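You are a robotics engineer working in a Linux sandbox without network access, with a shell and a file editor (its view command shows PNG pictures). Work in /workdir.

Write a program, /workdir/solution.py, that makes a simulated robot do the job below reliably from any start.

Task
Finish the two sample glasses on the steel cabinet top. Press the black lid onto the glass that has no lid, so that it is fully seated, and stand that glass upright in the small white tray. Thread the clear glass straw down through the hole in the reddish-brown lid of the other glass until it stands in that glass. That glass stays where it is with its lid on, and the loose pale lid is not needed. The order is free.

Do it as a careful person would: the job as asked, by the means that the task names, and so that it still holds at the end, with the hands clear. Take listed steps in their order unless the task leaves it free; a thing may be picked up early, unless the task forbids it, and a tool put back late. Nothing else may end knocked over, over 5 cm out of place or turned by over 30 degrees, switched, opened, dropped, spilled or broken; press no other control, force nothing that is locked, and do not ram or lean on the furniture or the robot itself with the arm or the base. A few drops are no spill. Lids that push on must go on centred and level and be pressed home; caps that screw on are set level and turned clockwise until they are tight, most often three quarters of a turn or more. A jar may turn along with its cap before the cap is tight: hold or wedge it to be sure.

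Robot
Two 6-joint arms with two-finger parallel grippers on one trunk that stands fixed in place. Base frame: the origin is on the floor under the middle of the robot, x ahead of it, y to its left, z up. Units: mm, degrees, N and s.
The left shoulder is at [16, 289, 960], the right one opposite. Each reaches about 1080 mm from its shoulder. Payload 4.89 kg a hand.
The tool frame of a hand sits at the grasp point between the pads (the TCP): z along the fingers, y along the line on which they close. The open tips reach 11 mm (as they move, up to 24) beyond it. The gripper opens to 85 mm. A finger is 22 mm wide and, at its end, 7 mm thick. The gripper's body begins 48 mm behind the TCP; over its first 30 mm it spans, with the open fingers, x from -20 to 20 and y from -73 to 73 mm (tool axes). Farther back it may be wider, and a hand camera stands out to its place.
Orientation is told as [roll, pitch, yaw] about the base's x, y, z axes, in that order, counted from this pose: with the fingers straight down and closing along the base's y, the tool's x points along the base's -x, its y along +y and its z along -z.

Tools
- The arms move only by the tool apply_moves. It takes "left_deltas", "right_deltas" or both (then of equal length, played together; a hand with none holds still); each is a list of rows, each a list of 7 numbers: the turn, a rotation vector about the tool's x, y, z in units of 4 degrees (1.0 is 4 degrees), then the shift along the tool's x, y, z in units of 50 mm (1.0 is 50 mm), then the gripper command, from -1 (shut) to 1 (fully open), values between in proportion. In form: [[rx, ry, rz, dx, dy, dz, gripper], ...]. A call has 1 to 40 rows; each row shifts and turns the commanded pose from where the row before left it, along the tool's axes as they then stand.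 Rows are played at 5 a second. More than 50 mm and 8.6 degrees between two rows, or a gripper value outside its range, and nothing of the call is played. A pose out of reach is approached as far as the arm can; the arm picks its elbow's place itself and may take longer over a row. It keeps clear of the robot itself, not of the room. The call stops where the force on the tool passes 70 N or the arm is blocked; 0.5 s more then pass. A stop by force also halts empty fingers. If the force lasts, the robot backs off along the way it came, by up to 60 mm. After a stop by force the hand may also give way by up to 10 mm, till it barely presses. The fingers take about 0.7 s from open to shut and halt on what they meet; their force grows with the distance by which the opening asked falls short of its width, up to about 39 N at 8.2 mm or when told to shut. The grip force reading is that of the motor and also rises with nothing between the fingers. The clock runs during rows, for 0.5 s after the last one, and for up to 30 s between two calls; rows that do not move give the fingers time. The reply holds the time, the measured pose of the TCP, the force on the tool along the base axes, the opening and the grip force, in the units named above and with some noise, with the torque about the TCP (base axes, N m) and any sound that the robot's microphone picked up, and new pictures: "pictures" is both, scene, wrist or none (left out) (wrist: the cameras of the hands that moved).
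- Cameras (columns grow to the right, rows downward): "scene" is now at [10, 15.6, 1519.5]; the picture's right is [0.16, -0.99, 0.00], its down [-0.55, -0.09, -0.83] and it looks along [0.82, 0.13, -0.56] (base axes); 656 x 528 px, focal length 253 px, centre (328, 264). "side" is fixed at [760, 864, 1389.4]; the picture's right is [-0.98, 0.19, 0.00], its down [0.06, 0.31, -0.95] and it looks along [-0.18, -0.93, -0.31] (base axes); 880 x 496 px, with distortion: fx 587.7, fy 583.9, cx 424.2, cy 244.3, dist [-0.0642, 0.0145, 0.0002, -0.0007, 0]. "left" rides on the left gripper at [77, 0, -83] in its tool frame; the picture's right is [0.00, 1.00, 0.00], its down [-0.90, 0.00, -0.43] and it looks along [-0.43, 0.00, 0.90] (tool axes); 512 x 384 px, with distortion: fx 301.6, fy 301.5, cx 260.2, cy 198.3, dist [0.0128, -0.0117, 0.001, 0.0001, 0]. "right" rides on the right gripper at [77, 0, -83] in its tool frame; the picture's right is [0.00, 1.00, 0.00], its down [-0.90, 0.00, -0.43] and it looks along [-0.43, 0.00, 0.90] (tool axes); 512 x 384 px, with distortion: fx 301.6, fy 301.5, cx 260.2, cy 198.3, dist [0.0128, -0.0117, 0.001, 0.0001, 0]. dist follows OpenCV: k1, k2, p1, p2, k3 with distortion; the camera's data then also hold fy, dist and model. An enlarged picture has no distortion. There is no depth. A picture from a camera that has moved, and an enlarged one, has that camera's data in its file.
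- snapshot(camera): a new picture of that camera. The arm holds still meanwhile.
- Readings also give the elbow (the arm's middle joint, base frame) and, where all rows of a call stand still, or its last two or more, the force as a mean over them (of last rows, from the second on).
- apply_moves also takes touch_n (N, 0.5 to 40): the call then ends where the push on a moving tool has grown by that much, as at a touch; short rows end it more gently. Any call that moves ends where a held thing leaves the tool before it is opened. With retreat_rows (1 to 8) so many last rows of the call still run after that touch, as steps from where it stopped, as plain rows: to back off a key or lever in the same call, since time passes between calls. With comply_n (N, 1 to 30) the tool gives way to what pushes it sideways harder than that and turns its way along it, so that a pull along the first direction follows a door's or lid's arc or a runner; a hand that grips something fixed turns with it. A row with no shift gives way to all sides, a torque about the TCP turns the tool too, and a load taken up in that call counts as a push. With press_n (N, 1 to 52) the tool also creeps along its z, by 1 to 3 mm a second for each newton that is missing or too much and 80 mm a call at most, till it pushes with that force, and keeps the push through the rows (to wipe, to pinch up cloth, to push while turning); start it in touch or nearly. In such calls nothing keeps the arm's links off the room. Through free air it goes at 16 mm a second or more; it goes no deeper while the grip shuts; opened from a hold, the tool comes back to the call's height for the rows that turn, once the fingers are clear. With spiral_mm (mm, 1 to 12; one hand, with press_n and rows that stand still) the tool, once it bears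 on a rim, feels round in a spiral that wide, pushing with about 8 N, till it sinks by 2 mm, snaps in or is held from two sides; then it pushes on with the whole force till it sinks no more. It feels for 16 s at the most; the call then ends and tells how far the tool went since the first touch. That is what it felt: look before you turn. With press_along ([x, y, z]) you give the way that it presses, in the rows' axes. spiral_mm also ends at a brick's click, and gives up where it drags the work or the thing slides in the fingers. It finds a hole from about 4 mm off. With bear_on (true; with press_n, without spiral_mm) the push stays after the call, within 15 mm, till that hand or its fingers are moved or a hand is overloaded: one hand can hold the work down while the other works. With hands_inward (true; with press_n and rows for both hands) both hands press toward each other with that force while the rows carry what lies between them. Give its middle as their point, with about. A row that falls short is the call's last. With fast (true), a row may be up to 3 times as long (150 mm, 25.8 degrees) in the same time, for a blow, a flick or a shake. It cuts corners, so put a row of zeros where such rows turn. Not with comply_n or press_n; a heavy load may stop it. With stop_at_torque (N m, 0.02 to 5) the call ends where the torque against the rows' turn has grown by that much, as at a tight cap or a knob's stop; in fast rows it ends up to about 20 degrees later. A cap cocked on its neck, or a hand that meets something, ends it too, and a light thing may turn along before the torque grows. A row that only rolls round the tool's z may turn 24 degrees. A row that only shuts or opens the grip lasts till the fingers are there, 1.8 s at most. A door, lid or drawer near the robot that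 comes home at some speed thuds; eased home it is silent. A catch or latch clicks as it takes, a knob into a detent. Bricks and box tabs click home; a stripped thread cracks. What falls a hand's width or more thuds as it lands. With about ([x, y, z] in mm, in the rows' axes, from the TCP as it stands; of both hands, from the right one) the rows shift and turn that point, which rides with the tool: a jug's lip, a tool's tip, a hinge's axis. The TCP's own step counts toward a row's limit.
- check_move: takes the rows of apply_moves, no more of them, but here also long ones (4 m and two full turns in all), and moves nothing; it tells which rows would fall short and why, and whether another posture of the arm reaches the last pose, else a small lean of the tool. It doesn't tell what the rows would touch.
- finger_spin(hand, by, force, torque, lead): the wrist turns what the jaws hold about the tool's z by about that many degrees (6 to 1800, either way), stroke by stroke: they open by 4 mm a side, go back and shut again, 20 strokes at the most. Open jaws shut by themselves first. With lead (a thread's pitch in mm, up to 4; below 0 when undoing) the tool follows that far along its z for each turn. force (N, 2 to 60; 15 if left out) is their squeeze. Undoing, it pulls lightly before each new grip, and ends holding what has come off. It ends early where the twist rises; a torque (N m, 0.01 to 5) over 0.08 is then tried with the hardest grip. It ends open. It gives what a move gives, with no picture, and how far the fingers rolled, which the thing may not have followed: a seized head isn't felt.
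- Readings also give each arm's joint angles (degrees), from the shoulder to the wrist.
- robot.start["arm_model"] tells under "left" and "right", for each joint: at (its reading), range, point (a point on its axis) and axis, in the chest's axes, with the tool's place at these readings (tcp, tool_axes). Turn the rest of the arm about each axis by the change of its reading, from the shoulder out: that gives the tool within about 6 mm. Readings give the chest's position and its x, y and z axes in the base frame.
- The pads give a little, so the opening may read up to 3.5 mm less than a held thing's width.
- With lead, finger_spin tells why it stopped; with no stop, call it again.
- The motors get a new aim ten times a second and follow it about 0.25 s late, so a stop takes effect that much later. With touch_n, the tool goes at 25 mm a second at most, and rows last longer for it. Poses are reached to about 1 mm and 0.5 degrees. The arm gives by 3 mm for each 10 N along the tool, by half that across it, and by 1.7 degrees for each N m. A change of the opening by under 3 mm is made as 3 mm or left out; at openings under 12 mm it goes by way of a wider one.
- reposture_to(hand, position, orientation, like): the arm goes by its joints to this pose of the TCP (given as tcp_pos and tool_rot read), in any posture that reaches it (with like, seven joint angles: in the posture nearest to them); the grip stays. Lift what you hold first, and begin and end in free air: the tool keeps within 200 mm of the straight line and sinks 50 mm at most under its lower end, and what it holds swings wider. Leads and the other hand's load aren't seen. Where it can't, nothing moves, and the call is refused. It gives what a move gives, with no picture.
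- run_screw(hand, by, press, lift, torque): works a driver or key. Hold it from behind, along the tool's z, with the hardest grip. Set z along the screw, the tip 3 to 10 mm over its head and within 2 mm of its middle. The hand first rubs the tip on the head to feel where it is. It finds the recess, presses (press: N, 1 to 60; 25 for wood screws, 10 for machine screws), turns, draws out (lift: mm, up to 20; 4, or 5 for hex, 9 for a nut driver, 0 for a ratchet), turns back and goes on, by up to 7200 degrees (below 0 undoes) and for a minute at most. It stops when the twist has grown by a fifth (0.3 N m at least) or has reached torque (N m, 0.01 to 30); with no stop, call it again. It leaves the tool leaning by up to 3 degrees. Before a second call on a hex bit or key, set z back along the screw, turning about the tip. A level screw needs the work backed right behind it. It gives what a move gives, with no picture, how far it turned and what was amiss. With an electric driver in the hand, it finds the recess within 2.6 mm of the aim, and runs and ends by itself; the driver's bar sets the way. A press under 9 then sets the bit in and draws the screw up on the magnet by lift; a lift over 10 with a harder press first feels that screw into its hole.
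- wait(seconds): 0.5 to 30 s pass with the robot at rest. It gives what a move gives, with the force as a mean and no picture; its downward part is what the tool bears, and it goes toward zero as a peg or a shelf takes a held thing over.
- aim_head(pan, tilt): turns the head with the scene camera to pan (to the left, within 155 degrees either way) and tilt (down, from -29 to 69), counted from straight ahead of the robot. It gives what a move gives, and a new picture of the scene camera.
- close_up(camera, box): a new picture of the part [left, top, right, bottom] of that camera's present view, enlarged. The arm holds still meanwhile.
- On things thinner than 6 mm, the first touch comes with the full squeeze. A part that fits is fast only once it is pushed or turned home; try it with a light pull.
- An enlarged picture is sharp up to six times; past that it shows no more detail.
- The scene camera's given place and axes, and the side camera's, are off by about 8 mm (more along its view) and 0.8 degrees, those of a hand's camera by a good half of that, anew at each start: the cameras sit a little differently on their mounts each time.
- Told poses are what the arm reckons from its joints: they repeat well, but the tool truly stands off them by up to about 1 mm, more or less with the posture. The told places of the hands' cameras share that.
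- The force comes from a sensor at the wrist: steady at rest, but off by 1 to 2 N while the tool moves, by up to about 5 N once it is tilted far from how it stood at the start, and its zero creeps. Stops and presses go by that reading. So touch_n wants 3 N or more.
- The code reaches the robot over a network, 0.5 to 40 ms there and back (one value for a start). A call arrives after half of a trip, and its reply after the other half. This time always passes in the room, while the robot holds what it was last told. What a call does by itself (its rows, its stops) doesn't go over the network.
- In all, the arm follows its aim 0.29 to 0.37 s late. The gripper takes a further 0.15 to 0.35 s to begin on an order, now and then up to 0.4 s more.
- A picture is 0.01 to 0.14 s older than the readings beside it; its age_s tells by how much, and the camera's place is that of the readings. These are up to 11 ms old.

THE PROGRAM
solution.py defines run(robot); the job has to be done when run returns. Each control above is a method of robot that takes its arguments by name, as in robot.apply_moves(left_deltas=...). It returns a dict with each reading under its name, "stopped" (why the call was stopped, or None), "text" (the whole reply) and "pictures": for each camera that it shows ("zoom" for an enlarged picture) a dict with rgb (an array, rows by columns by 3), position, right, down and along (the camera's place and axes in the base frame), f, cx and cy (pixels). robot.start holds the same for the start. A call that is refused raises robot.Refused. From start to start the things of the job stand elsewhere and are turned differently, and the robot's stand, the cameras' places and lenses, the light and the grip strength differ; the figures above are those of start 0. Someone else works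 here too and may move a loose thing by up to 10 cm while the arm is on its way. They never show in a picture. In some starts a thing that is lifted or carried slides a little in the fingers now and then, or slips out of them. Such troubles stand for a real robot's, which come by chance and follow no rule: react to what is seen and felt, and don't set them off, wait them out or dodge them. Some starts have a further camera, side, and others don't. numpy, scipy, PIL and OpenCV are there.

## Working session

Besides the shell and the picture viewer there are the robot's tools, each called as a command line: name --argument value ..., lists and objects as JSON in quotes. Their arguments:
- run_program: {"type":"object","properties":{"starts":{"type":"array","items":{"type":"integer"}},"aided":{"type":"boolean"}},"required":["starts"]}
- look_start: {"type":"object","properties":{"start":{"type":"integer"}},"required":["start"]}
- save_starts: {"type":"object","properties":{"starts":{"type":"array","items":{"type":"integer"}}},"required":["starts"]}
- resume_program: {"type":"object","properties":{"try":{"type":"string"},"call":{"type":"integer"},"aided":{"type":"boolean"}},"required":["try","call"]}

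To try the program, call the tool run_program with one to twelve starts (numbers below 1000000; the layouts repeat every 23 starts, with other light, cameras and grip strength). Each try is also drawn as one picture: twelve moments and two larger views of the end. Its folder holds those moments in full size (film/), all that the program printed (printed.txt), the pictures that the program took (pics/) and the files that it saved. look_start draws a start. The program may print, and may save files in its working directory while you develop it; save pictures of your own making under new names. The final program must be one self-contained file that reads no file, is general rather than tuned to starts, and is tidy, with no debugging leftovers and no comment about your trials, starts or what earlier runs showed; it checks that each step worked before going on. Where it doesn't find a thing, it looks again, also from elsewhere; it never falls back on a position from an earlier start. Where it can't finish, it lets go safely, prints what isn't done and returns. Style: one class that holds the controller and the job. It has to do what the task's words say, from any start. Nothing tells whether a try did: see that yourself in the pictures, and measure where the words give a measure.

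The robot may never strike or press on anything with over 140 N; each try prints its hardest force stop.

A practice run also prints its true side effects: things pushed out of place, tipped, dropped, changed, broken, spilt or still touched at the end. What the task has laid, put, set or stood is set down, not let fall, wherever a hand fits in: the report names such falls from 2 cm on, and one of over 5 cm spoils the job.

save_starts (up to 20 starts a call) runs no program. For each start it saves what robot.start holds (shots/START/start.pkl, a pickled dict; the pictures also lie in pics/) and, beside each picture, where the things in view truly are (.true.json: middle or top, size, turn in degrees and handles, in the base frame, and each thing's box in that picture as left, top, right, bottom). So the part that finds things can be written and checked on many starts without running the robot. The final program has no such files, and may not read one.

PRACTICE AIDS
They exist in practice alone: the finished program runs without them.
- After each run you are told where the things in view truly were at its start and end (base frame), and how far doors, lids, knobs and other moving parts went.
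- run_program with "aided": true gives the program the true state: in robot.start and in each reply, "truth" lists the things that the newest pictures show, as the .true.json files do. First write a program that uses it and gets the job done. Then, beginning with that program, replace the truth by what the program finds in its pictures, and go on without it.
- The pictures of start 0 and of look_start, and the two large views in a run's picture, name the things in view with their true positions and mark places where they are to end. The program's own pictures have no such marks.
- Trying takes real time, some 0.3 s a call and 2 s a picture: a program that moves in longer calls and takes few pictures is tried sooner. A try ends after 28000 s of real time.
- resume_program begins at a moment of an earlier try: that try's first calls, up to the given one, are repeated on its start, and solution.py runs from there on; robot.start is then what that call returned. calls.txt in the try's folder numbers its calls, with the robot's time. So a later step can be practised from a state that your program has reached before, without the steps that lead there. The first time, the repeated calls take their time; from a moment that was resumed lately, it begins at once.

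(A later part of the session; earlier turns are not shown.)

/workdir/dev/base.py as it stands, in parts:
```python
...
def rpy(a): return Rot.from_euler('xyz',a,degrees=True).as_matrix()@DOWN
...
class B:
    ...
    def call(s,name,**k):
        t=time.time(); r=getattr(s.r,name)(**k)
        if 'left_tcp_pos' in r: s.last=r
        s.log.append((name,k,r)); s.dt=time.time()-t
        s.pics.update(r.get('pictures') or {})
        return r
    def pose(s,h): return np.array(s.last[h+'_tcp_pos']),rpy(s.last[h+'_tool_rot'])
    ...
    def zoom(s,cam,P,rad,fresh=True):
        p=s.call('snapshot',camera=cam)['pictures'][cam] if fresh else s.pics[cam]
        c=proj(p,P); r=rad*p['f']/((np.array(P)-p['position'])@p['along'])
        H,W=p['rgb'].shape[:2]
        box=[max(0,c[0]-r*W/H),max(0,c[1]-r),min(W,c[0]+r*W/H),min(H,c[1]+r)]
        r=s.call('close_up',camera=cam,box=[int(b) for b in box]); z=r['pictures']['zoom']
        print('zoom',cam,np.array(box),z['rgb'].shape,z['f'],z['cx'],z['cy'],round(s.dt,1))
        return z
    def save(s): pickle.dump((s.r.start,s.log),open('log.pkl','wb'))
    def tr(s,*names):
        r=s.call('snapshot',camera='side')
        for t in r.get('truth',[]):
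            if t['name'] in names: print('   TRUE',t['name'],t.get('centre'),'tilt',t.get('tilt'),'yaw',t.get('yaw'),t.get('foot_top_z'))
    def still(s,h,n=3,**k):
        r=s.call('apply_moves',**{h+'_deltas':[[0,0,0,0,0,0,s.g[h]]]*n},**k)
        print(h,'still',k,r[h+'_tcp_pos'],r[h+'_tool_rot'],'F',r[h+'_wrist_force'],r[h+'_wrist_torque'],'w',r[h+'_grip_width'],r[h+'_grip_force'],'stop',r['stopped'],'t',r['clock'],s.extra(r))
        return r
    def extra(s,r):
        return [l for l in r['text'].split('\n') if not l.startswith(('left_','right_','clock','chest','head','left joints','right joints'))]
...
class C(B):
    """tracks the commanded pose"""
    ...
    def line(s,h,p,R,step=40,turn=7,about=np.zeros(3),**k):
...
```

```bash
cd /workdir; cat > dev/e1.py <<'E'
def run(robot):
    b=C(robot); b.g['left']=-1
    b.cmd['left']=(np.array([620,218,1094.]),rpy([0,0,0]))
    N=('black plastic lid','drinking glass')
    R=rpy([0,0,0])
    b.line('left',[622,219,1090],R,step=1); b.tr(*N)
    b.line('left',[622,219,1084],R,step=1); b.tr(*N)
    for y in range(5,61,5):
        b.line('left',[622,219,1084],rpy([0,0,y]),turn=1)
    b.tr(*N)
    b.line('left',[622,219,1090],rpy([0,0,60]),step=1); b.tr(*N)
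    b.line('left',[622,219,1090],R)
    b.line('left',[627,219,1090],R,step=1); b.tr(*N)
    b.line('left',[627,219,1044],R,step=2); b.tr(*N)
    b.zoom('side',[620,218,1070],60,False)
    b.line('left',[627,219,1066],R,step=3); b.tr(*N)
    b.save()
E
cat dev/base.py dev/e1.py > solution.py
```

```text
(no output)
```

resume_program --try "runs/004_start0" --call 19 --aided true

```text
start 0: the program ran to its end; ended at 54 s after 27 calls; force stops 0; side effects: black lid is still touched; picture: runs/014_start0/film.png
truly, at the start (base frame, mm): drinking glass middle [620.0, 218.0, 985.0], turned 93.0 degrees; white weighing tray top [831.0, 170.0, 913.0], turned -104.0 degrees; glass straw middle [578.0, -61.0, 915.0], turned 103.0 degrees; dark-lidded drinking glass middle [711.0, -165.0, 985.0], turned -178.0 degrees; black plastic lid middle [460.0, 35.0, 927.0], turned -45.0 degrees; dark bamboo lid middle [711.0, -165.0, 1058.0], turned -178.0 degrees
truly, at the end (base frame, mm): drinking glass middle [621.0, 218.0, 985.0], turned 145.0 degrees; white weighing tray top [831.0, 170.0, 913.0], turned -104.0 degrees; glass straw middle [578.0, -61.0, 915.0], turned 103.0 degrees; dark-lidded drinking glass middle [711.0, -165.0, 985.0], turned -178.0 degrees; black plastic lid middle [625.0, 219.0, 1081.0], turned -45.0 degrees; weighing tray middle [831.0, 170.0, 917.0], turned -104.0 degrees; top supply cabinet drawer middle [619.0, 159.0, 779.0], slid to 0.0 (shut 0.0, open 475.0); bamboo lid middle [882.0, 47.0, 919.0], turned -45.0 degrees; dark bamboo lid middle [711.0, -165.0, 1058.0], turned -178.0 degrees; second supply cabinet drawer middle [619.0, 159.0, 635.0], slid to 0.0 (shut 0.0, open 475.0)
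truly, parts that move: top supply cabinet drawer slides from 0 (shut) to 475 (open) mm: 0 at the start, 0 to 0 on the way, 0 at the end; second supply cabinet drawer slides from 0 (shut) to 475 (open) mm: 0 at the start, 0 to 0 on the way, 0 at the end
1.5  219.5 1085.6] err [-0.5  0.5  1.6] 0.22 F [0.1, 0.5, 3.5] [0.0, 0.07, 0.0] w 74.8 stop  t 27.9
left path [ 621.6  219.8 1085.6] err [-0.4  0.8  1.6] 0.24 F [1.2, -0.7, 3.6] [0.23, 0.04, 0.0] w 74.8 stop  t 29.6
left path [ 621.6  219.  1085.5] err [-0.4  0.   1.5] 0.54 F [-0.4, 0.7, 3.3] [0.01, 0.03, 0.0] w 74.8 stop  t 31.2
left path [ 621.7  219.2 1085.5] err [-0.3  0.2  1.5] 0.55 F [0.4, 0.5, 4.1] [0.03, 0.09, -0.02] w 74.8 stop  t 32.8
left path [ 621.5  219.3 1085.6] err [-0.5  0.3  1.6] 0.3 F [1.3, 0.6, 4.3] [0.0, 0.17, -0.02] w 74.8 stop  t 34.6
left path [ 621.3  219.5 1085.7] err [-0.7  0.5  1.7] 0.22 F [0.2, 1.0, 2.5] [-0.01, 0.0, 0.01] w 74.8 stop  t 36.4
left path [ 621.8  219.7 1085.5] err [-0.2  0.7  1.5] 0.46 F [0.7, 0.9, 3.9] [-0.06, 0.08, -0.01] w 74.8 stop  t 38.0
left path [ 621.5  219.7 1085.5] err [-0.5  0.7  1.5] 0.41 F [0.2, 1.0, 3.6] [-0.03, 0.08, -0.02] w 74.8 stop  t 39.6
left path [ 621.9  219.8 1085.5] err [-0.1  0.8  1.5] 0.41 F [-0.1, 1.3, 3.8] [-0.09, 0.0, 0.0] w 74.8 stop  t 41.2
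   TRUE drinking glass [621.0, 218.0, 985.0] tilt 0 yaw 145.0 [911.0, 1059.0]
   TRUE black plastic lid [621.0, 218.0, 1075.0] tilt 1 yaw 15.0 [1058.0, 1092.0]
left path [ 621.9  219.6 1090.4] err [-0.1  0.6  0.4] 0.32 F [0.7, 0.2, -0.7] [-0.02, 0.1, 0.01] w 74.8 stop  t 43.0
   TRUE drinking glass [621.0, 218.0, 985.0] tilt 0 yaw 145.0 [911.0, 1059.0]
   TRUE black plastic lid [621.0, 218.0, 1080.0] tilt 1 yaw 15.0 [1063.0, 1097.0]
left path [ 621.9  219.7 1090.1] err [-0.1  0.7  0.1] 0.25 F [0.0, 0.4, 0.2] [-0.03, -0.01, 0.01] w 74.8 stop  t 45.4
left path [ 626.5  219.2 1090. ] err [-0.5  0.2  0. ] 0.22 F [-0.2, 0.9, -0.5] [-0.12, -0.03, 0.01] w 74.8 stop  t 47.0
   TRUE drinking glass [621.0, 218.0, 985.0] tilt 0 yaw 145.0 [911.0, 1059.0]
   TRUE black plastic lid [626.0, 219.0, 1079.0] tilt 1 yaw -45.0 [1063.0, 1096.0]
left path [ 627.4  219.2 1060.5] err [ 0.4  0.2 16.5] 0.82 F [-0.5, 3.8, 33.7] [-0.12, 0.09, 0.05] w 74.8 stop  t 52.2
   TRUE drinking glass [621.0, 218.0, 985.0] tilt 0 yaw 145.0 [911.0, 1059.0]
   TRUE black plastic lid [626.0, 219.0, 1075.0] tilt 0 yaw -45.0 [1058.0, 1092.0]
zoom side [351.9  273.95 523.91 370.9 ] (497, 880, 3) 2975.8 374.2 -146.4 0.8
left path [ 627.   219.4 1066.4] err [0.  0.4 0.4] 0.22 F [0.1, 0.1, 0.4] [0.01, 0.02, 0.01] w 74.8 stop  t 54.4
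   TRUE drinking glass [621.0, 218.0, 985.0] tilt 0 yaw 145.0 [911.0, 1059.0]
   TRUE black plastic lid [625.0, 219.0, 1081.0] tilt 0 yaw -45.0 [1065.0, 1098.0]
```

```bash
cd /workdir; d=$(ls -d runs/* | tail -1); head -20 $d/printed.txt| cut -c1-220
```

```text
left path [ 621.5  219.2 1090.3] err [-0.5  0.2  0.3] 0.1 F [0.4, 0.2, -0.2] [-0.05, 0.07, 0.03] w 74.8 stop  t 19.4
   TRUE drinking glass [620.0, 218.0, 985.0] tilt 0 yaw 93.0 [911.0, 1059.0]
   TRUE black plastic lid [621.0, 218.0, 1080.0] tilt 0 yaw -45.0 [1063.0, 1097.0]
left path [ 621.8  219.  1085.9] err [-0.2  0.   1.9] 0.22 F [-0.7, 0.0, 4.5] [-0.04, -0.15, 0.03] w 74.8 stop  t 21.3
   TRUE drinking glass [620.0, 218.0, 985.0] tilt 0 yaw 93.0 [911.0, 1059.0]
   TRUE black plastic lid [621.0, 218.0, 1076.0] tilt 0 yaw -45.0 [1059.0, 1092.0]
left path [ 621.7  219.4 1085.6] err [-0.3  0.4  1.6] 0.32 F [0.2, -0.4, 2.1] [0.02, -0.03, 0.02] w 74.8 stop  t 22.9
left path [ 621.6  219.8 1085.7] err [-0.4  0.8  1.7] 0.3 F [-0.8, 0.8, 3.8] [-0.07, -0.08, 0.03] w 74.8 stop  t 24.5
left path [ 621.6  219.4 1085.6] err [-0.4  0.4  1.6] 0.3 F [1.6, 0.9, 2.9] [-0.03, 0.16, 0.0] w 74.8 stop  t 26.2
left path [ 621.5  219.5 1085.6] err [-0.5  0.5  1.6] 0.22 F [0.1, 0.5, 3.5] [0.0, 0.07, 0.0] w 74.8 stop  t 27.9
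left path [ 621.6  219.8 1085.6] err [-0.4  0.8  1.6] 0.24 F [1.2, -0.7, 3.6] [0.23, 0.04, 0.0] w 74.8 stop  t 29.6
left path [ 621.6  219.  1085.5] err [-0.4  0.   1.5] 0.54 F [-0.4, 0.7, 3.3] [0.01, 0.03, 0.0] w 74.8 stop  t 31.2
left path [ 621.7  219.2 1085.5] err [-0.3  0.2  1.5] 0.55 F [0.4, 0.5, 4.1] [0.03, 0.09, -0.02] w 74.8 stop  t 32.8
left path [ 621.5  219.3 1085.6] err [-0.5  0.3  1.6] 0.3 F [1.3, 0.6, 4.3] [0.0, 0.17, -0.02] w 74.8 stop  t 34.6
left path [ 621.3  219.5 1085.7] err [-0.7  0.5  1.7] 0.22 F [0.2, 1.0, 2.5] [-0.01, 0.0, 0.01] w 74.8 stop  t 36.4
left path [ 621.8  219.7 1085.5] err [-0.2  0.7  1.5] 0.46 F [0.7, 0.9, 3.9] [-0.06, 0.08, -0.01] w 74.8 stop  t 38.0
left path [ 621.5  219.7 1085.5] err [-0.5  0.7  1.5] 0.41 F [0.2, 1.0, 3.6] [-0.03, 0.08, -0.02] w 74.8 stop  t 39.6
left path [ 621.9  219.8 1085.5] err [-0.1  0.8  1.5] 0.41 F [-0.1, 1.3, 3.8] [-0.09, 0.0, 0.0] w 74.8 stop  t 41.2
   TRUE drinking glass [621.0, 218.0, 985.0] tilt 0 yaw 145.0 [911.0, 1059.0]
   TRUE black plastic lid [621.0, 218.0, 1075.0] tilt 1 yaw 15.0 [1058.0, 1092.0]
```

```bash
cd /workdir; tail -1 runs/014_start0/calls.txt; cat > dev/e1.py <<'E'
def run(robot):
    b=C(robot); b.g['left']=-1
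    b.cmd['left']=(np.array([627,219,1066.]),rpy([0,0,0]))
    N=('black plastic lid','drinking glass')
    R=rpy([0,0,0])
    b.line('left',[622.6,218.4,1064],R,step=1); b.tr(*N)
    for z in (1058,1055,1052,1049,1046,1043,1040,1037,1034):
        r=b.line('left',[622.6,218.4,z],R,step=3); b.tr(*N)
        print(b.extra(r))
    b.zoom('side',[620,218,1070],60,False)
    b.line('left',[622.6,218.4,1070],R,step=5); b.tr(*N)
    b.save()
E
cat dev/base.py dev/e1.py > solution.py
```

```text
46 54.4 s snapshot
```

resume_program --try "runs/014_start0" --call 46 --aided true

```text
start 0: the program ran to its end; ended at 66 s after 23 calls; force stops 0; side effects: black lid is still touched; picture: runs/015_start0/film.png
truly, at the start (base frame, mm): drinking glass middle [620.0, 218.0, 985.0], turned 93.0 degrees; white weighing tray top [831.0, 170.0, 913.0], turned -104.0 degrees; glass straw middle [578.0, -61.0, 915.0], turned 103.0 degrees; dark-lidded drinking glass middle [711.0, -165.0, 985.0], turned -178.0 degrees; black plastic lid middle [460.0, 35.0, 927.0], turned -45.0 degrees; dark bamboo lid middle [711.0, -165.0, 1058.0], turned -178.0 degrees
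truly, at the end (base frame, mm): drinking glass middle [620.0, 218.0, 985.0], turned 145.0 degrees; white weighing tray top [831.0, 170.0, 913.0], turned -104.0 degrees; glass straw middle [578.0, -61.0, 915.0], turned 103.0 degrees; dark-lidded drinking glass middle [711.0, -165.0, 985.0], turned -178.0 degrees; black plastic lid middle [621.0, 218.0, 1086.0], turned -52.0 degrees; weighing tray middle [831.0, 170.0, 917.0], turned -104.0 degrees; top supply cabinet drawer middle [619.0, 159.0, 779.0], slid to 0.0 (shut 0.0, open 475.0); bamboo lid middle [882.0, 47.0, 919.0], turned -45.0 degrees; dark bamboo lid middle [711.0, -165.0, 1058.0], turned -178.0 degrees; second supply cabinet drawer middle [619.0, 159.0, 635.0], slid to 0.0 (shut 0.0, open 475.0)
truly, parts that move: top supply cabinet drawer slides from 0 (shut) to 475 (open) mm: 0 at the start, 0 to 0 on the way, 0 at the end; second supply cabinet drawer slides from 0 (shut) to 475 (open) mm: 0 at the start, 0 to 0 on the way, 0 at the end
stop  t 57.9
   TRUE drinking glass [621.0, 218.0, 985.0] tilt 0 yaw 145.0 [911.0, 1059.0]
   TRUE black plastic lid [621.0, 218.0, 1075.0] tilt 0 yaw -51.0 [1059.0, 1092.0]
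[]
left path [ 622.7  219.3 1060.9] err [0.1 0.9 8.9] 0.58 F [-2.4, -0.3, 19.0] [0.17, 0.13, 0.01] w 74.4 stop  t 58.7
   TRUE drinking glass [621.0, 218.0, 985.0] tilt 0 yaw 145.0 [911.0, 1059.0]
   TRUE black plastic lid [621.0, 218.0, 1075.0] tilt 1 yaw -51.0 [1058.0, 1092.0]
[]
left path [ 622.8  219.3 1060.8] err [ 0.2  0.9 11.8] 0.67 F [0.0, 0.4, 23.5] [-0.02, 0.64, 0.05] w 74.4 stop  t 59.5
   TRUE drinking glass [621.0, 218.0, 985.0] tilt 0 yaw 145.0 [911.0, 1059.0]
   TRUE black plastic lid [621.0, 218.0, 1075.0] tilt 1 yaw -51.0 [1058.0, 1092.0]
[]
left path [ 622.9  219.2 1060.8] err [ 0.3  0.8 14.8] 0.77 F [0.1, 0.3, 29.3] [0.45, 0.09, 0.07] w 74.4 stop  t 60.3
   TRUE drinking glass [621.0, 218.0, 985.0] tilt 0 yaw 145.0 [911.0, 1059.0]
   TRUE black plastic lid [621.0, 218.0, 1075.0] tilt 1 yaw -51.0 [1058.0, 1092.0]
[]
left path [ 623.   219.1 1060.7] err [ 0.4  0.7 17.7] 1.09 F [-0.3, 0.0, 37.2] [0.32, 0.44, 0.02] w 74.4 stop  t 61.1
   TRUE drinking glass [621.0, 218.0, 985.0] tilt 0 yaw 145.0 [911.0, 1059.0]
   TRUE black plastic lid [621.0, 218.0, 1075.0] tilt 1 yaw -51.0 [1058.0, 1092.0]
[]
left path [ 622.9  218.7 1060.3] err [ 0.3  0.3 20.3] 1.23 F [1.9, 0.7, 40.8] [0.41, 0.5, 0.03] w 74.8 stop  t 61.9
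   TRUE drinking glass [621.0, 218.0, 985.0] tilt 0 yaw 145.0 [911.0, 1059.0]
   TRUE black plastic lid [621.0, 218.0, 1075.0] tilt 1 yaw -51.0 [1058.0, 1093.0]
[]
left path [ 623.   218.7 1059.1] err [ 0.4  0.3 22.1] 1.09 F [0.8, 0.6, 44.8] [0.42, 0.49, 0.08] w 75.6 stop  t 62.7
   TRUE drinking glass [621.0, 218.0, 985.0] tilt 0 yaw 145.0 [911.0, 1059.0]
   TRUE black plastic lid [621.0, 218.0, 1075.0] tilt 2 yaw -51.0 [1057.0, 1093.0]
[]
left path [ 623.1  218.6 1058.6] err [ 0.5  0.2 24.6] 1.44 F [-1.6, 1.4, 51.2] [0.41, 0.7, -0.05] w 76.0 stop  t 63.5
   TRUE drinking glass [621.0, 218.0, 985.0] tilt 0 yaw 145.0 [911.0, 1059.0]
   TRUE black plastic lid [621.0, 218.0, 1075.0] tilt 3 yaw -52.0 [1056.0, 1093.0]
[]
zoom side [351.9  273.95 523.91 370.9 ] (497, 880, 3) 2975.8 374.2 -146.4 0.7
left path [ 622.1  218.6 1070.1] err [-0.5  0.2  0.1] 0.2 F [0.3, 0.8, -0.8] [-0.09, 0.04, 0.0] w 76.0 stop  t 65.7
   TRUE drinking glass [620.0, 218.0, 985.0] tilt 0 yaw 145.0 [911.0, 1059.0]
   TRUE black plastic lid [621.0, 218.0, 1086.0] tilt 3 yaw -52.0 [1068.0, 1105.0]
```

```bash
cd /workdir; d=$(ls -d runs/* | tail -1); head -24 $d/printed.txt| cut -c1-220
```

```text
left path [ 622.7  218.3 1064.5] err [ 0.1 -0.1  0.5] 0.22 F [0.9, 0.4, 0.8] [-0.04, 0.14, 0.02] w 74.4 stop  t 56.1
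   TRUE drinking glass [621.0, 218.0, 985.0] tilt 0 yaw 145.0 [911.0, 1059.0]
   TRUE black plastic lid [621.0, 218.0, 1079.0] tilt 1 yaw -51.0 [1062.0, 1096.0]
left path [ 622.7  219.5 1060.9] err [0.1 1.1 2.9] 0.5 F [0.6, 0.2, 4.7] [0.02, 0.0, 0.01] w 74.4 stop  t 57.1
   TRUE drinking glass [621.0, 218.0, 985.0] tilt 0 yaw 145.0 [911.0, 1059.0]
   TRUE black plastic lid [621.0, 219.0, 1075.0] tilt 0 yaw -51.0 [1059.0, 1092.0]
[]
left path [ 622.6  219.3 1060.9] err [0.  0.9 5.9] 0.58 F [-0.4, 0.2, 11.5] [0.04, 0.07, 0.02] w 74.4 stop  t 57.9
   TRUE drinking glass [621.0, 218.0, 985.0] tilt 0 yaw 145.0 [911.0, 1059.0]
   TRUE black plastic lid [621.0, 218.0, 1075.0] tilt 0 yaw -51.0 [1059.0, 1092.0]
[]
left path [ 622.7  219.3 1060.9] err [0.1 0.9 8.9] 0.58 F [-2.4, -0.3, 19.0] [0.17, 0.13, 0.01] w 74.4 stop  t 58.7
   TRUE drinking glass [621.0, 218.0, 985.0] tilt 0 yaw 145.0 [911.0, 1059.0]
   TRUE black plastic lid [621.0, 218.0, 1075.0] tilt 1 yaw -51.0 [1058.0, 1092.0]
[]
left path [ 622.8  219.3 1060.8] err [ 0.2  0.9 11.8] 0.67 F [0.0, 0.4, 23.5] [-0.02, 0.64, 0.05] w 74.4 stop  t 59.5
   TRUE drinking glass [621.0, 218.0, 985.0] tilt 0 yaw 145.0 [911.0, 1059.0]
   TRUE black plastic lid [621.0, 218.0, 1075.0] tilt 1 yaw -51.0 [1058.0, 1092.0]
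[]
left path [ 622.9  219.2 1060.8] err [ 0.3  0.8 14.8] 0.77 F [0.1, 0.3, 29.3] [0.45, 0.09, 0.07] w 74.4 stop  t 60.3
   TRUE drinking glass [621.0, 218.0, 985.0] tilt 0 yaw 145.0 [911.0, 1059.0]
   TRUE black plastic lid [621.0, 218.0, 1075.0] tilt 1 yaw -51.0 [1058.0, 1092.0]
[]
left path [ 623.   219.1 1060.7] err [ 0.4  0.7 17.7] 1.09 F [-0.3, 0.0, 37.2] [0.32, 0.44, 0.02] w 74.4 stop  t 61.1
```

```bash
cd /workdir; cat >> dev/base.py <<'E'
    def t1(s,*names):
        r=s.call('snapshot',camera='left')
        return {t['name'][:5]:(t.get('centre'),t.get('tilt'),t.get('yaw')) for t in r.get('truth',[]) if t['name'] in names}
E
cat > dev/e1.py <<'E'
import io,contextlib
def run(robot):
    b=C(robot); b.g['left']=-1
    b.cmd['left']=(np.array([620,218,1094.]),rpy([0,0,0]))
    N=('black plastic lid','drinking glass')
    R=rpy([0,0,0])
    plug=np.array([1.0,-0.8,26.8])
    def at(e,R): return e-R@plug
    mouth=np.array([620,218.4,1059.])
    def step(t,x,z,**k):
        Rk=rpy([0,t,0])
        with contextlib.redirect_stdout(io.StringIO()):
            b.line('left',at(mouth+[x,0,z],Rk),Rk,about=plug,**k)
            r=b.still('left',3)
        p,Rm=b.pose('left'); print(t,x,z,'plug',p+Rm@plug-mouth,r['left_tool_rot'],r['left_wrist_force'],r['left_wrist_torque'],b.t1(*N))
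    step(10,-3,8,step=5,turn=3)
    step(10,-3,1.5,step=1)
    step(10,1,1.5,step=0.7)
    for t,x,z in ((10,2,0.5),(10,2.5,-0.5),(10,3,-1.5),(10,3.5,-2.5),(10,4,-3.5),(9,4.5,-3.5),(8,5,-3.5),(7,5.5,-3.5),(6,6,-3.5),(5,6,-4),(4,6,-5),(3,6,-6),(2,6,-7),(1,6,-8),(0,6,-9),(-1,6,-10),(-3,6,-11)):
        step(t,x,z,step=0.5,turn=0.5)
    b.zoom('side',[620,218,1070],60)
    b.save()
E
cat dev/base.py dev/e1.py > solution.py
```

```text
(no output)
```

resume_program --try "runs/004_start0" --call 19 --aided true

```text
start 0: the program ran to its end; ended at 67 s after 62 calls; force stops 0; side effects: black lid is still touched; picture: runs/016_start0/film.png
truly, at the start (base frame, mm): drinking glass middle [620.0, 218.0, 985.0], turned 93.0 degrees; white weighing tray top [831.0, 170.0, 913.0], turned -104.0 degrees; glass straw middle [578.0, -61.0, 915.0], turned 103.0 degrees; dark-lidded drinking glass middle [711.0, -165.0, 985.0], turned -178.0 degrees; black plastic lid middle [460.0, 35.0, 927.0], turned -45.0 degrees; dark bamboo lid middle [711.0, -165.0, 1058.0], turned -178.0 degrees
truly, at the end (base frame, mm): drinking glass middle [626.0, 219.0, 985.0], turned 91.0 degrees; white weighing tray top [831.0, 170.0, 913.0], turned -104.0 degrees; glass straw middle [578.0, -61.0, 915.0], turned 103.0 degrees; dark-lidded drinking glass middle [711.0, -165.0, 985.0], turned -178.0 degrees; black plastic lid middle [626.0, 219.0, 1075.0], turned -45.0 degrees; weighing tray middle [831.0, 170.0, 917.0], turned -104.0 degrees; top supply cabinet drawer middle [619.0, 159.0, 779.0], slid to 0.0 (shut 0.0, open 475.0); bamboo lid middle [882.0, 47.0, 919.0], turned -45.0 degrees; dark bamboo lid middle [711.0, -165.0, 1058.0], turned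 -178.0 degrees
truly, parts that move: top supply cabinet drawer slides from 0 (shut) to 475 (open) mm: 0 at the start, 0 to 0 on the way, 0 at the end
.2] [-0.17, 0.06, 0.01] {'drink': ([624.0, 219.0, 985.0], 0, 92.0), 'black': ([626.0, 219.0, 1075.0], 10, -46.0)}
10 4 -3.5 plug [ 3.76  0.45 -0.52] [0.1, 10.0, 0.0] [-0.4, 0.3, 7.9] [-0.12, 0.11, 0.0] {'drink': ([624.0, 219.0, 985.0], 0, 92.0), 'black': ([626.0, 219.0, 1075.0], 10, -46.0)}
9 4.5 -3.5 plug [ 4.42  0.11 -0.51] [-0.2, 9.0, 0.0] [-0.9, 0.8, 8.6] [-0.22, 0.07, 0.01] {'drink': ([624.0, 219.0, 985.0], 0, 92.0), 'black': ([627.0, 219.0, 1075.0], 9, -45.0)}
8 5 -3.5 plug [ 5.28 -0.34 -0.5 ] [-0.3, 8.0, 0.0] [-1.6, -0.1, 7.9] [-0.09, 0.0, 0.0] {'drink': ([625.0, 219.0, 985.0], 0, 92.0), 'black': ([627.0, 219.0, 1075.0], 8, -45.0)}
7 5.5 -3.5 plug [ 5.29 -0.49 -0.37] [-0.2, 7.1, -0.1] [-0.6, 0.0, 8.8] [-0.23, 0.13, 0.0] {'drink': ([625.0, 219.0, 985.0], 0, 92.0), 'black': ([627.0, 218.0, 1075.0], 7, -45.0)}
6 6 -3.5 plug [ 5.86 -0.08 -0.54] [-0.4, 6.1, -0.1] [-0.1, 0.5, 7.7] [-0.22, 0.2, 0.01] {'drink': ([626.0, 219.0, 985.0], 0, 92.0), 'black': ([627.0, 219.0, 1075.0], 7, -45.0)}
5 6 -4 plug [ 5.91 -0.48 -0.51] [-0.4, 4.9, -0.1] [-0.4, 0.4, 10.6] [-0.31, 0.19, 0.03] {'drink': ([626.0, 219.0, 985.0], 1, 92.0), 'black': ([627.0, 218.0, 1075.0], 5, -45.0)}
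4 6 -5 plug [ 6.19 -0.43 -0.45] [-0.5, 4.1, -0.1] [-1.2, 1.5, 11.3] [-0.54, 0.12, 0.03] {'drink': ([626.0, 219.0, 985.0], 1, 91.0), 'black': ([627.0, 218.0, 1075.0], 5, -45.0)}
3 6 -6 plug [ 6.   -0.12 -0.6 ] [-0.9, 3.0, -0.1] [-0.7, 1.3, 14.2] [-0.57, 0.19, 0.02] {'drink': ([626.0, 219.0, 985.0], 0, 91.0), 'black': ([627.0, 219.0, 1075.0], 4, -45.0)}
2 6 -7 plug [ 6.22 -0.27 -0.53] [-0.8, 2.1, -0.1] [-0.6, 0.6, 13.7] [-0.48, 0.2, 0.01] {'drink': ([626.0, 219.0, 985.0], 0, 91.0), 'black': ([627.0, 219.0, 1075.0], 3, -45.0)}
1 6 -8 plug [ 6.13 -0.38 -0.47] [-0.6, 1.0, -0.1] [0.0, 0.6, 15.4] [-0.41, 0.25, 0.01] {'drink': ([626.0, 219.0, 985.0], 1, 91.0), 'black': ([626.0, 218.0, 1075.0], 2, -45.0)}
0 6 -9 plug [ 6.4  -0.23 -0.69] [-0.5, 0.2, -0.1] [-1.7, 0.7, 17.7] [-0.46, 0.11, 0.01] {'drink': ([626.0, 219.0, 985.0], 0, 91.0), 'black': ([627.0, 219.0, 1075.0], 2, -45.0)}
-1 6 -10 plug [ 7.26 -0.17 -1.2 ] [-0.8, -1.2, -0.1] [-0.9, 0.8, 19.7] [-0.34, 0.18, 0.01] {'drink': ([626.0, 219.0, 985.0], 0, 91.0), 'black': ([627.0, 219.0, 1075.0], 3, -45.0)}
-3 6 -11 plug [ 7.24 -0.28 -1.5 ] [-0.6, -3.3, -0.1] [-1.1, 1.3, 18.9] [-0.52, 0.06, 0.0] {'drink': ([626.0, 219.0, 985.0], 0, 91.0), 'black': ([626.0, 219.0, 1075.0], 3, -45.0)}
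zoom side [351.9  273.95 523.91 370.9 ] (497, 880, 3) 2975.8 374.2 -146.4 0.8
```

```bash
cd /workdir; d=$(ls -d runs/* | tail -1); head -8 $d/printed.txt| cut -c1-220
```

```text
10 -3 8 plug [-3.64  0.73  8.18] [0.3, 10.0, 0.1] [0.7, -0.6, 0.2] [0.07, 0.11, 0.01] {'drink': ([620.0, 218.0, 985.0], 0, 93.0), 'black': ([619.0, 219.0, 1083.0], 10, -45.0)}
10 -3 1.5 plug [-2.54  0.83  2.38] [0.3, 10.0, 0.1] [0.2, -0.1, 0.7] [0.03, 0.0, 0.01] {'drink': ([620.0, 218.0, 985.0], 0, 93.0), 'black': ([620.0, 219.0, 1077.0], 10, -45.0)}
10 1 1.5 plug [1.26 0.43 1.48] [0.3, 10.0, 0.1] [0.3, -0.2, 0.2] [0.03, 0.04, 0.01] {'drink': ([621.0, 219.0, 985.0], 0, 93.0), 'black': ([624.0, 219.0, 1077.0], 10, -45.0)}
10 2 0.5 plug [2.36 0.63 0.58] [0.3, 10.0, 0.1] [0.2, -0.2, 0.4] [0.03, 0.03, 0.02] {'drink': ([622.0, 219.0, 985.0], 0, 93.0), 'black': ([625.0, 219.0, 1076.0], 10, -45.0)}
10 2.5 -0.5 plug [ 2.96  0.73 -0.32] [0.3, 10.0, 0.1] [0.3, 0.2, 0.6] [0.0, 0.02, 0.01] {'drink': ([623.0, 219.0, 985.0], 0, 93.0), 'black': ([626.0, 219.0, 1075.0], 10, -45.0)}
10 3 -1.5 plug [ 2.96  0.78 -0.42] [0.2, 10.0, 0.1] [0.3, 0.0, 3.5] [0.0, 0.03, 0.01] {'drink': ([623.0, 219.0, 985.0], 0, 93.0), 'black': ([626.0, 219.0, 1075.0], 10, -45.0)}
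10 3.5 -2.5 plug [ 3.52  0.75 -0.51] [0.1, 10.1, 0.0] [-1.1, 0.4, 6.2] [-0.17, 0.06, 0.01] {'drink': ([624.0, 219.0, 985.0], 0, 92.0), 'black': ([626.0, 219.0, 1075.0], 10, -46.0)}
10 4 -3.5 plug [ 3.76  0.45 -0.52] [0.1, 10.0, 0.0] [-0.4, 0.3, 7.9] [-0.12, 0.11, 0.0] {'drink': ([624.0, 219.0, 985.0], 0, 92.0), 'black': ([626.0, 219.0, 1075.0], 10, -46.0)}
```

```bash
cd /workdir; ls; ls runs; cat dev/base.py; cat dev/e1.py
```

```text
dev
pics
runs
shots
solution.py
start0
003_start0
004_start0
005_start0
006_start0
007_start0
008_start0
009_start0
010_start0
011_start0
012_start0
013_start0
014_start0
015_start0
016_start0
import numpy as np, cv2, pickle, time
from scipy.spatial.transform import Rotation as Rot
np.set_printoptions(precision=2,suppress=True,linewidth=160)
DOWN=np.diag([-1.,1,-1])
def rpy(a): return Rot.from_euler('xyz',a,degrees=True).as_matrix()@DOWN
def proj(p,P):
    d=np.asarray(P,float)-p['position']; x=d@p['right']; y=d@p['down']; z=d@p['along']
    x=x/z;y=y/z
    if 'dist' in p and p['dist'] is not None:
        k1,k2,p1,p2,k3=p['dist']; r=x*x+y*y; g=1+k1*r+k2*r*r+k3*r**3
        x,y=x*g+2*p1*x*y+p2*(r+2*x*x),y*g+p1*(r+2*y*y)+2*p2*x*y
    return np.stack([p['f']*x+p['cx'],p.get('fy',p['f'])*y+p['cy']],-1)
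class B:
    def __init__(s,robot):
        s.r=robot; s.last=robot.start; s.g={'left':1.,'right':1.}; s.log=[]; s.pics=dict(robot.start['pictures'])
        s.truth={t['name']:t for t in robot.start.get('truth',[])} if not isinstance(robot.start.get('truth'),dict) else robot.start['truth']
    def call(s,name,**k):
        t=time.time(); r=getattr(s.r,name)(**k)
        if 'left_tcp_pos' in r: s.last=r
        s.log.append((name,k,r)); s.dt=time.time()-t
        s.pics.update(r.get('pictures') or {})
        return r
    def pose(s,h): return np.array(s.last[h+'_tcp_pos']),rpy(s.last[h+'_tool_rot'])
    def rows(s,h,p,R,g=None,step=40,turn=7):
        p0,R0=s.pose(h); p=np.array(p,float)
        if g is not None: s.g[h]=g
        rv=Rot.from_matrix(R0.T@R).as_rotvec()
        n=int(max(1,np.ceil(np.linalg.norm(p-p0)/step),np.ceil(np.degrees(np.linalg.norm(rv))/turn)))
        out=[]
        for i in range(n):
            Ri=R0@Rot.from_rotvec(rv*i/n).as_matrix()
            out.append([*(np.degrees(rv)/n/4),*(Ri.T@(p-p0)/n/50),s.g[h]])
        return [[float(x) for x in r] for r in out]
    def go(s,h,p,R,g=None,step=40,turn=7,**k):
        rows=s.rows(h,p,R,g,step,turn)
        for i in range(0,len(rows),40):
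            r=s.call('apply_moves',**{h+'_deltas':rows[i:i+40]},**k)
            if r['stopped']: break
        p1,R1=s.pose(h)
        print(h,'go',np.array(p,float),'err',p1-p,round(np.degrees(Rot.from_matrix(R1.T@R).magnitude()),2),'F',r[h+'_wrist_force'],'w',r[h+'_grip_width'],r[h+'_grip_force'],'stop',r['stopped'],'t',r['clock'],round(s.dt,1))
        return r
    def grip(s,h,g):
        s.g[h]=g
        r=s.call('apply_moves',**{h+'_deltas':[[0,0,0,0,0,0,g]]*3})
        print(h,'grip',g,r[h+'_grip_width'],r[h+'_grip_force'],r[h+'_wrist_force'])
        return r
    def zoom(s,cam,P,rad,fresh=True):
        p=s.call('snapshot',camera=cam)['pictures'][cam] if fresh else s.pics[cam]
        c=proj(p,P); r=rad*p['f']/((np.array(P)-p['position'])@p['along'])
        H,W=p['rgb'].shape[:2]
        box=[max(0,c[0]-r*W/H),max(0,c[1]-r),min(W,c[0]+r*W/H),min(H,c[1]+r)]
        r=s.call('close_up',camera=cam,box=[int(b) for b in box]); z=r['pictures']['zoom']
        print('zoom',cam,np.array(box),z['rgb'].shape,z['f'],z['cx'],z['cy'],round(s.dt,1))
        return z
    def save(s): pickle.dump((s.r.start,s.log),open('log.pkl','wb'))
    def tr(s,*names):
        r=s.call('snapshot',camera='side')
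        for t in r.get('truth',[]):
            if t['name'] in names: print('   TRUE',t['name'],t.get('centre'),'tilt',t.get('tilt'),'yaw',t.get('yaw'),t.get('foot_top_z'))
    def still(s,h,n=3,**k):
        r=s.call('apply_moves',**{h+'_deltas':[[0,0,0,0,0,0,s.g[h]]]*n},**k)
        print(h,'still',k,r[h+'_tcp_pos'],r[h+'_tool_rot'],'F',r[h+'_wrist_force'],r[h+'_wrist_torque'],'w',r[h+'_grip_width'],r[h+'_grip_force'],'stop',r['stopped'],'t',r['clock'],s.extra(r))
        return r
    def extra(s,r):
        return [l for l in r['text'].split('\n') if not l.startswith(('left_','right_','clock','chest','head','left joints','right joints'))]
    def fine(s,h,p,R,tol=0.25,n=6):
        p=np.array(p,float)
        for i in range(n):
            rows=s.rows(h,p,R); r=s.call('apply_moves',**{h+'_deltas':rows})
            p1,R1=s.pose(h); e=np.degrees(Rot.from_matrix(R1.T@R).magnitude())
            print('  fine',p1-p,round(e,2))
            if np.linalg.norm((p1-p)[:2])<tol and e<0.3: break
class C(B):
    """tracks the commanded pose"""
    def __init__(s,robot):
        super().__init__(robot); s.cmd={h:B.pose(s,h) for h in ('left','right')}
    def sync(s,h): s.cmd[h]=B.pose(s,h)
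    def path(s,h,poses,**k):
        p0,R0=s.cmd[h]; rows=[]
        for p,R in poses:
            rv=Rot.from_matrix(R0.T@R).as_rotvec()
            rows.append([float(x) for x in [*(np.degrees(rv)/4),*(R0.T@(p-p0)/50),s.g[h]]]); p0,R0=np.array(p,float),R
        r=s.call('apply_moves',**{h+'_deltas':rows},**k); s.cmd[h]=(p0,R0)
        p1,R1=s.pose(h)
        print(h,'path',p1,'err',p1-p0,round(np.degrees(Rot.from_matrix(R1.T@R0).magnitude()),2),'F',r[h+'_wrist_force'],r[h+'_wrist_torque'],'w',r[h+'_grip_width'],'stop',(r['stopped'] or '')[:60],'t',r['clock'])
        if r['stopped']: s.sync(h)
        return r
    def line(s,h,p,R,step=40,turn=7,about=np.zeros(3),**k):
        p0,R0=s.cmd[h]; p=np.array(p,float)
        rv=Rot.from_matrix(R0.T@R).as_rotvec()
        n=int(max(1,np.ceil(np.linalg.norm(p-p0)/step),np.ceil(np.degrees(np.linalg.norm(rv))/turn)))
        a0,a1=p0+R0@about,p+R@about
        poses=[]
        for i in range(1,n+1):
            Ri=R0@Rot.from_rotvec(rv*i/n).as_matrix(); poses.append((a0+(a1-a0)*i/n-Ri@about,Ri))
        for i in range(0,n,40):
            r=s.path(h,poses[i:i+40],**k)
            if r['stopped']: break
        return r
    def t1(s,*names):
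        r=s.call('snapshot',camera='left')
        return {t['name'][:5]:(t.get('centre'),t.get('tilt'),t.get('yaw')) for t in r.get('truth',[]) if t['name'] in names}
import io,contextlib
def run(robot):
    b=C(robot); b.g['left']=-1
    b.cmd['left']=(np.array([620,218,1094.]),rpy([0,0,0]))
    N=('black plastic lid','drinking glass')
    R=rpy([0,0,0])
    plug=np.array([1.0,-0.8,26.8])
    def at(e,R): return e-R@plug
    mouth=np.array([620,218.4,1059.])
    def step(t,x,z,**k):
        Rk=rpy([0,t,0])
        with contextlib.redirect_stdout(io.StringIO()):
            b.line('left',at(mouth+[x,0,z],Rk),Rk,about=plug,**k)
            r=b.still('left',3)
        p,Rm=b.pose('left'); print(t,x,z,'plug',p+Rm@plug-mouth,r['left_tool_rot'],r['left_wrist_force'],r['left_wrist_torque'],b.t1(*N))
    step(10,-3,8,step=5,turn=3)
    step(10,-3,1.5,step=1)
    step(10,1,1.5,step=0.7)
    for t,x,z in ((10,2,0.5),(10,2.5,-0.5),(10,3,-1.5),(10,3.5,-2.5),(10,4,-3.5),(9,4.5,-3.5),(8,5,-3.5),(7,5.5,-3.5),(6,6,-3.5),(5,6,-4),(4,6,-5),(3,6,-6),(2,6,-7),(1,6,-8),(0,6,-9),(-1,6,-10),(-3,6,-11)):
        step(t,x,z,step=0.5,turn=0.5)
    b.zoom('side',[620,218,1070],60)
    b.save()
```

```bash
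cd /workdir; cat shots/0/pics/000_scene.true.json | head -150; ls shots/0/pics start0 start0/pics
```

```text
{"time_s": 0.0, "things": [{"name": "drinking glass", "centre": [620.0, 218.0, 985.0], "size": [72.0, 70.0, 148.0], "yaw": 93.0, "tilt": 0, "foot_top_z": [911.0, 1059.0], "box": [286, 266, 311, 314]}, {"name": "white weighing tray", "top": [831.0, 170.0, 913.0], "size": [116.0, 86.0], "yaw": -104.0}, {"name": "glass straw", "centre": [578.0, -61.0, 915.0], "size": [200.0, 8.0, 8.0], "yaw": 103.0, "tilt": 0, "foot_top_z": [911.0, 919.0], "box": [352, 322, 416, 328]}, {"name": "dark-lidded drinking glass", "centre": [711.0, -165.0, 985.0], "size": [72.0, 70.0, 148.0], "yaw": -178.0, "tilt": 0, "foot_top_z": [911.0, 1059.0], "box": [403, 265, 432, 306]}, {"name": "black plastic lid", "centre": [460.0, 35.0, 927.0], "size": [75.0, 75.0, 33.0], "yaw": -45.0, "tilt": 0, "foot_top_z": [911.0, 944.0], "box": [337, 335, 364, 363]}, {"name": "dark bamboo lid", "centre": [711.0, -165.0, 1058.0], "size": [70.0, 70.0, 15.0], "yaw": -178.0, "tilt": 0, "foot_top_z": [1050.0, 1065.0], "box": [410, 258, 433, 272]}]}shots/0/pics:
000_left.json
000_left.png
000_left.true.json
000_right.json
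000_right.png
000_right.true.json
000_scene.json
000_scene.png
000_scene.true.json
000_side.json
000_side.png
000_side.true.json

start0:
pics

start0/pics:
000_left.json
000_left.png
000_right.json
000_right.png
000_scene.json
000_scene.png
000_side.json
000_side.png
```

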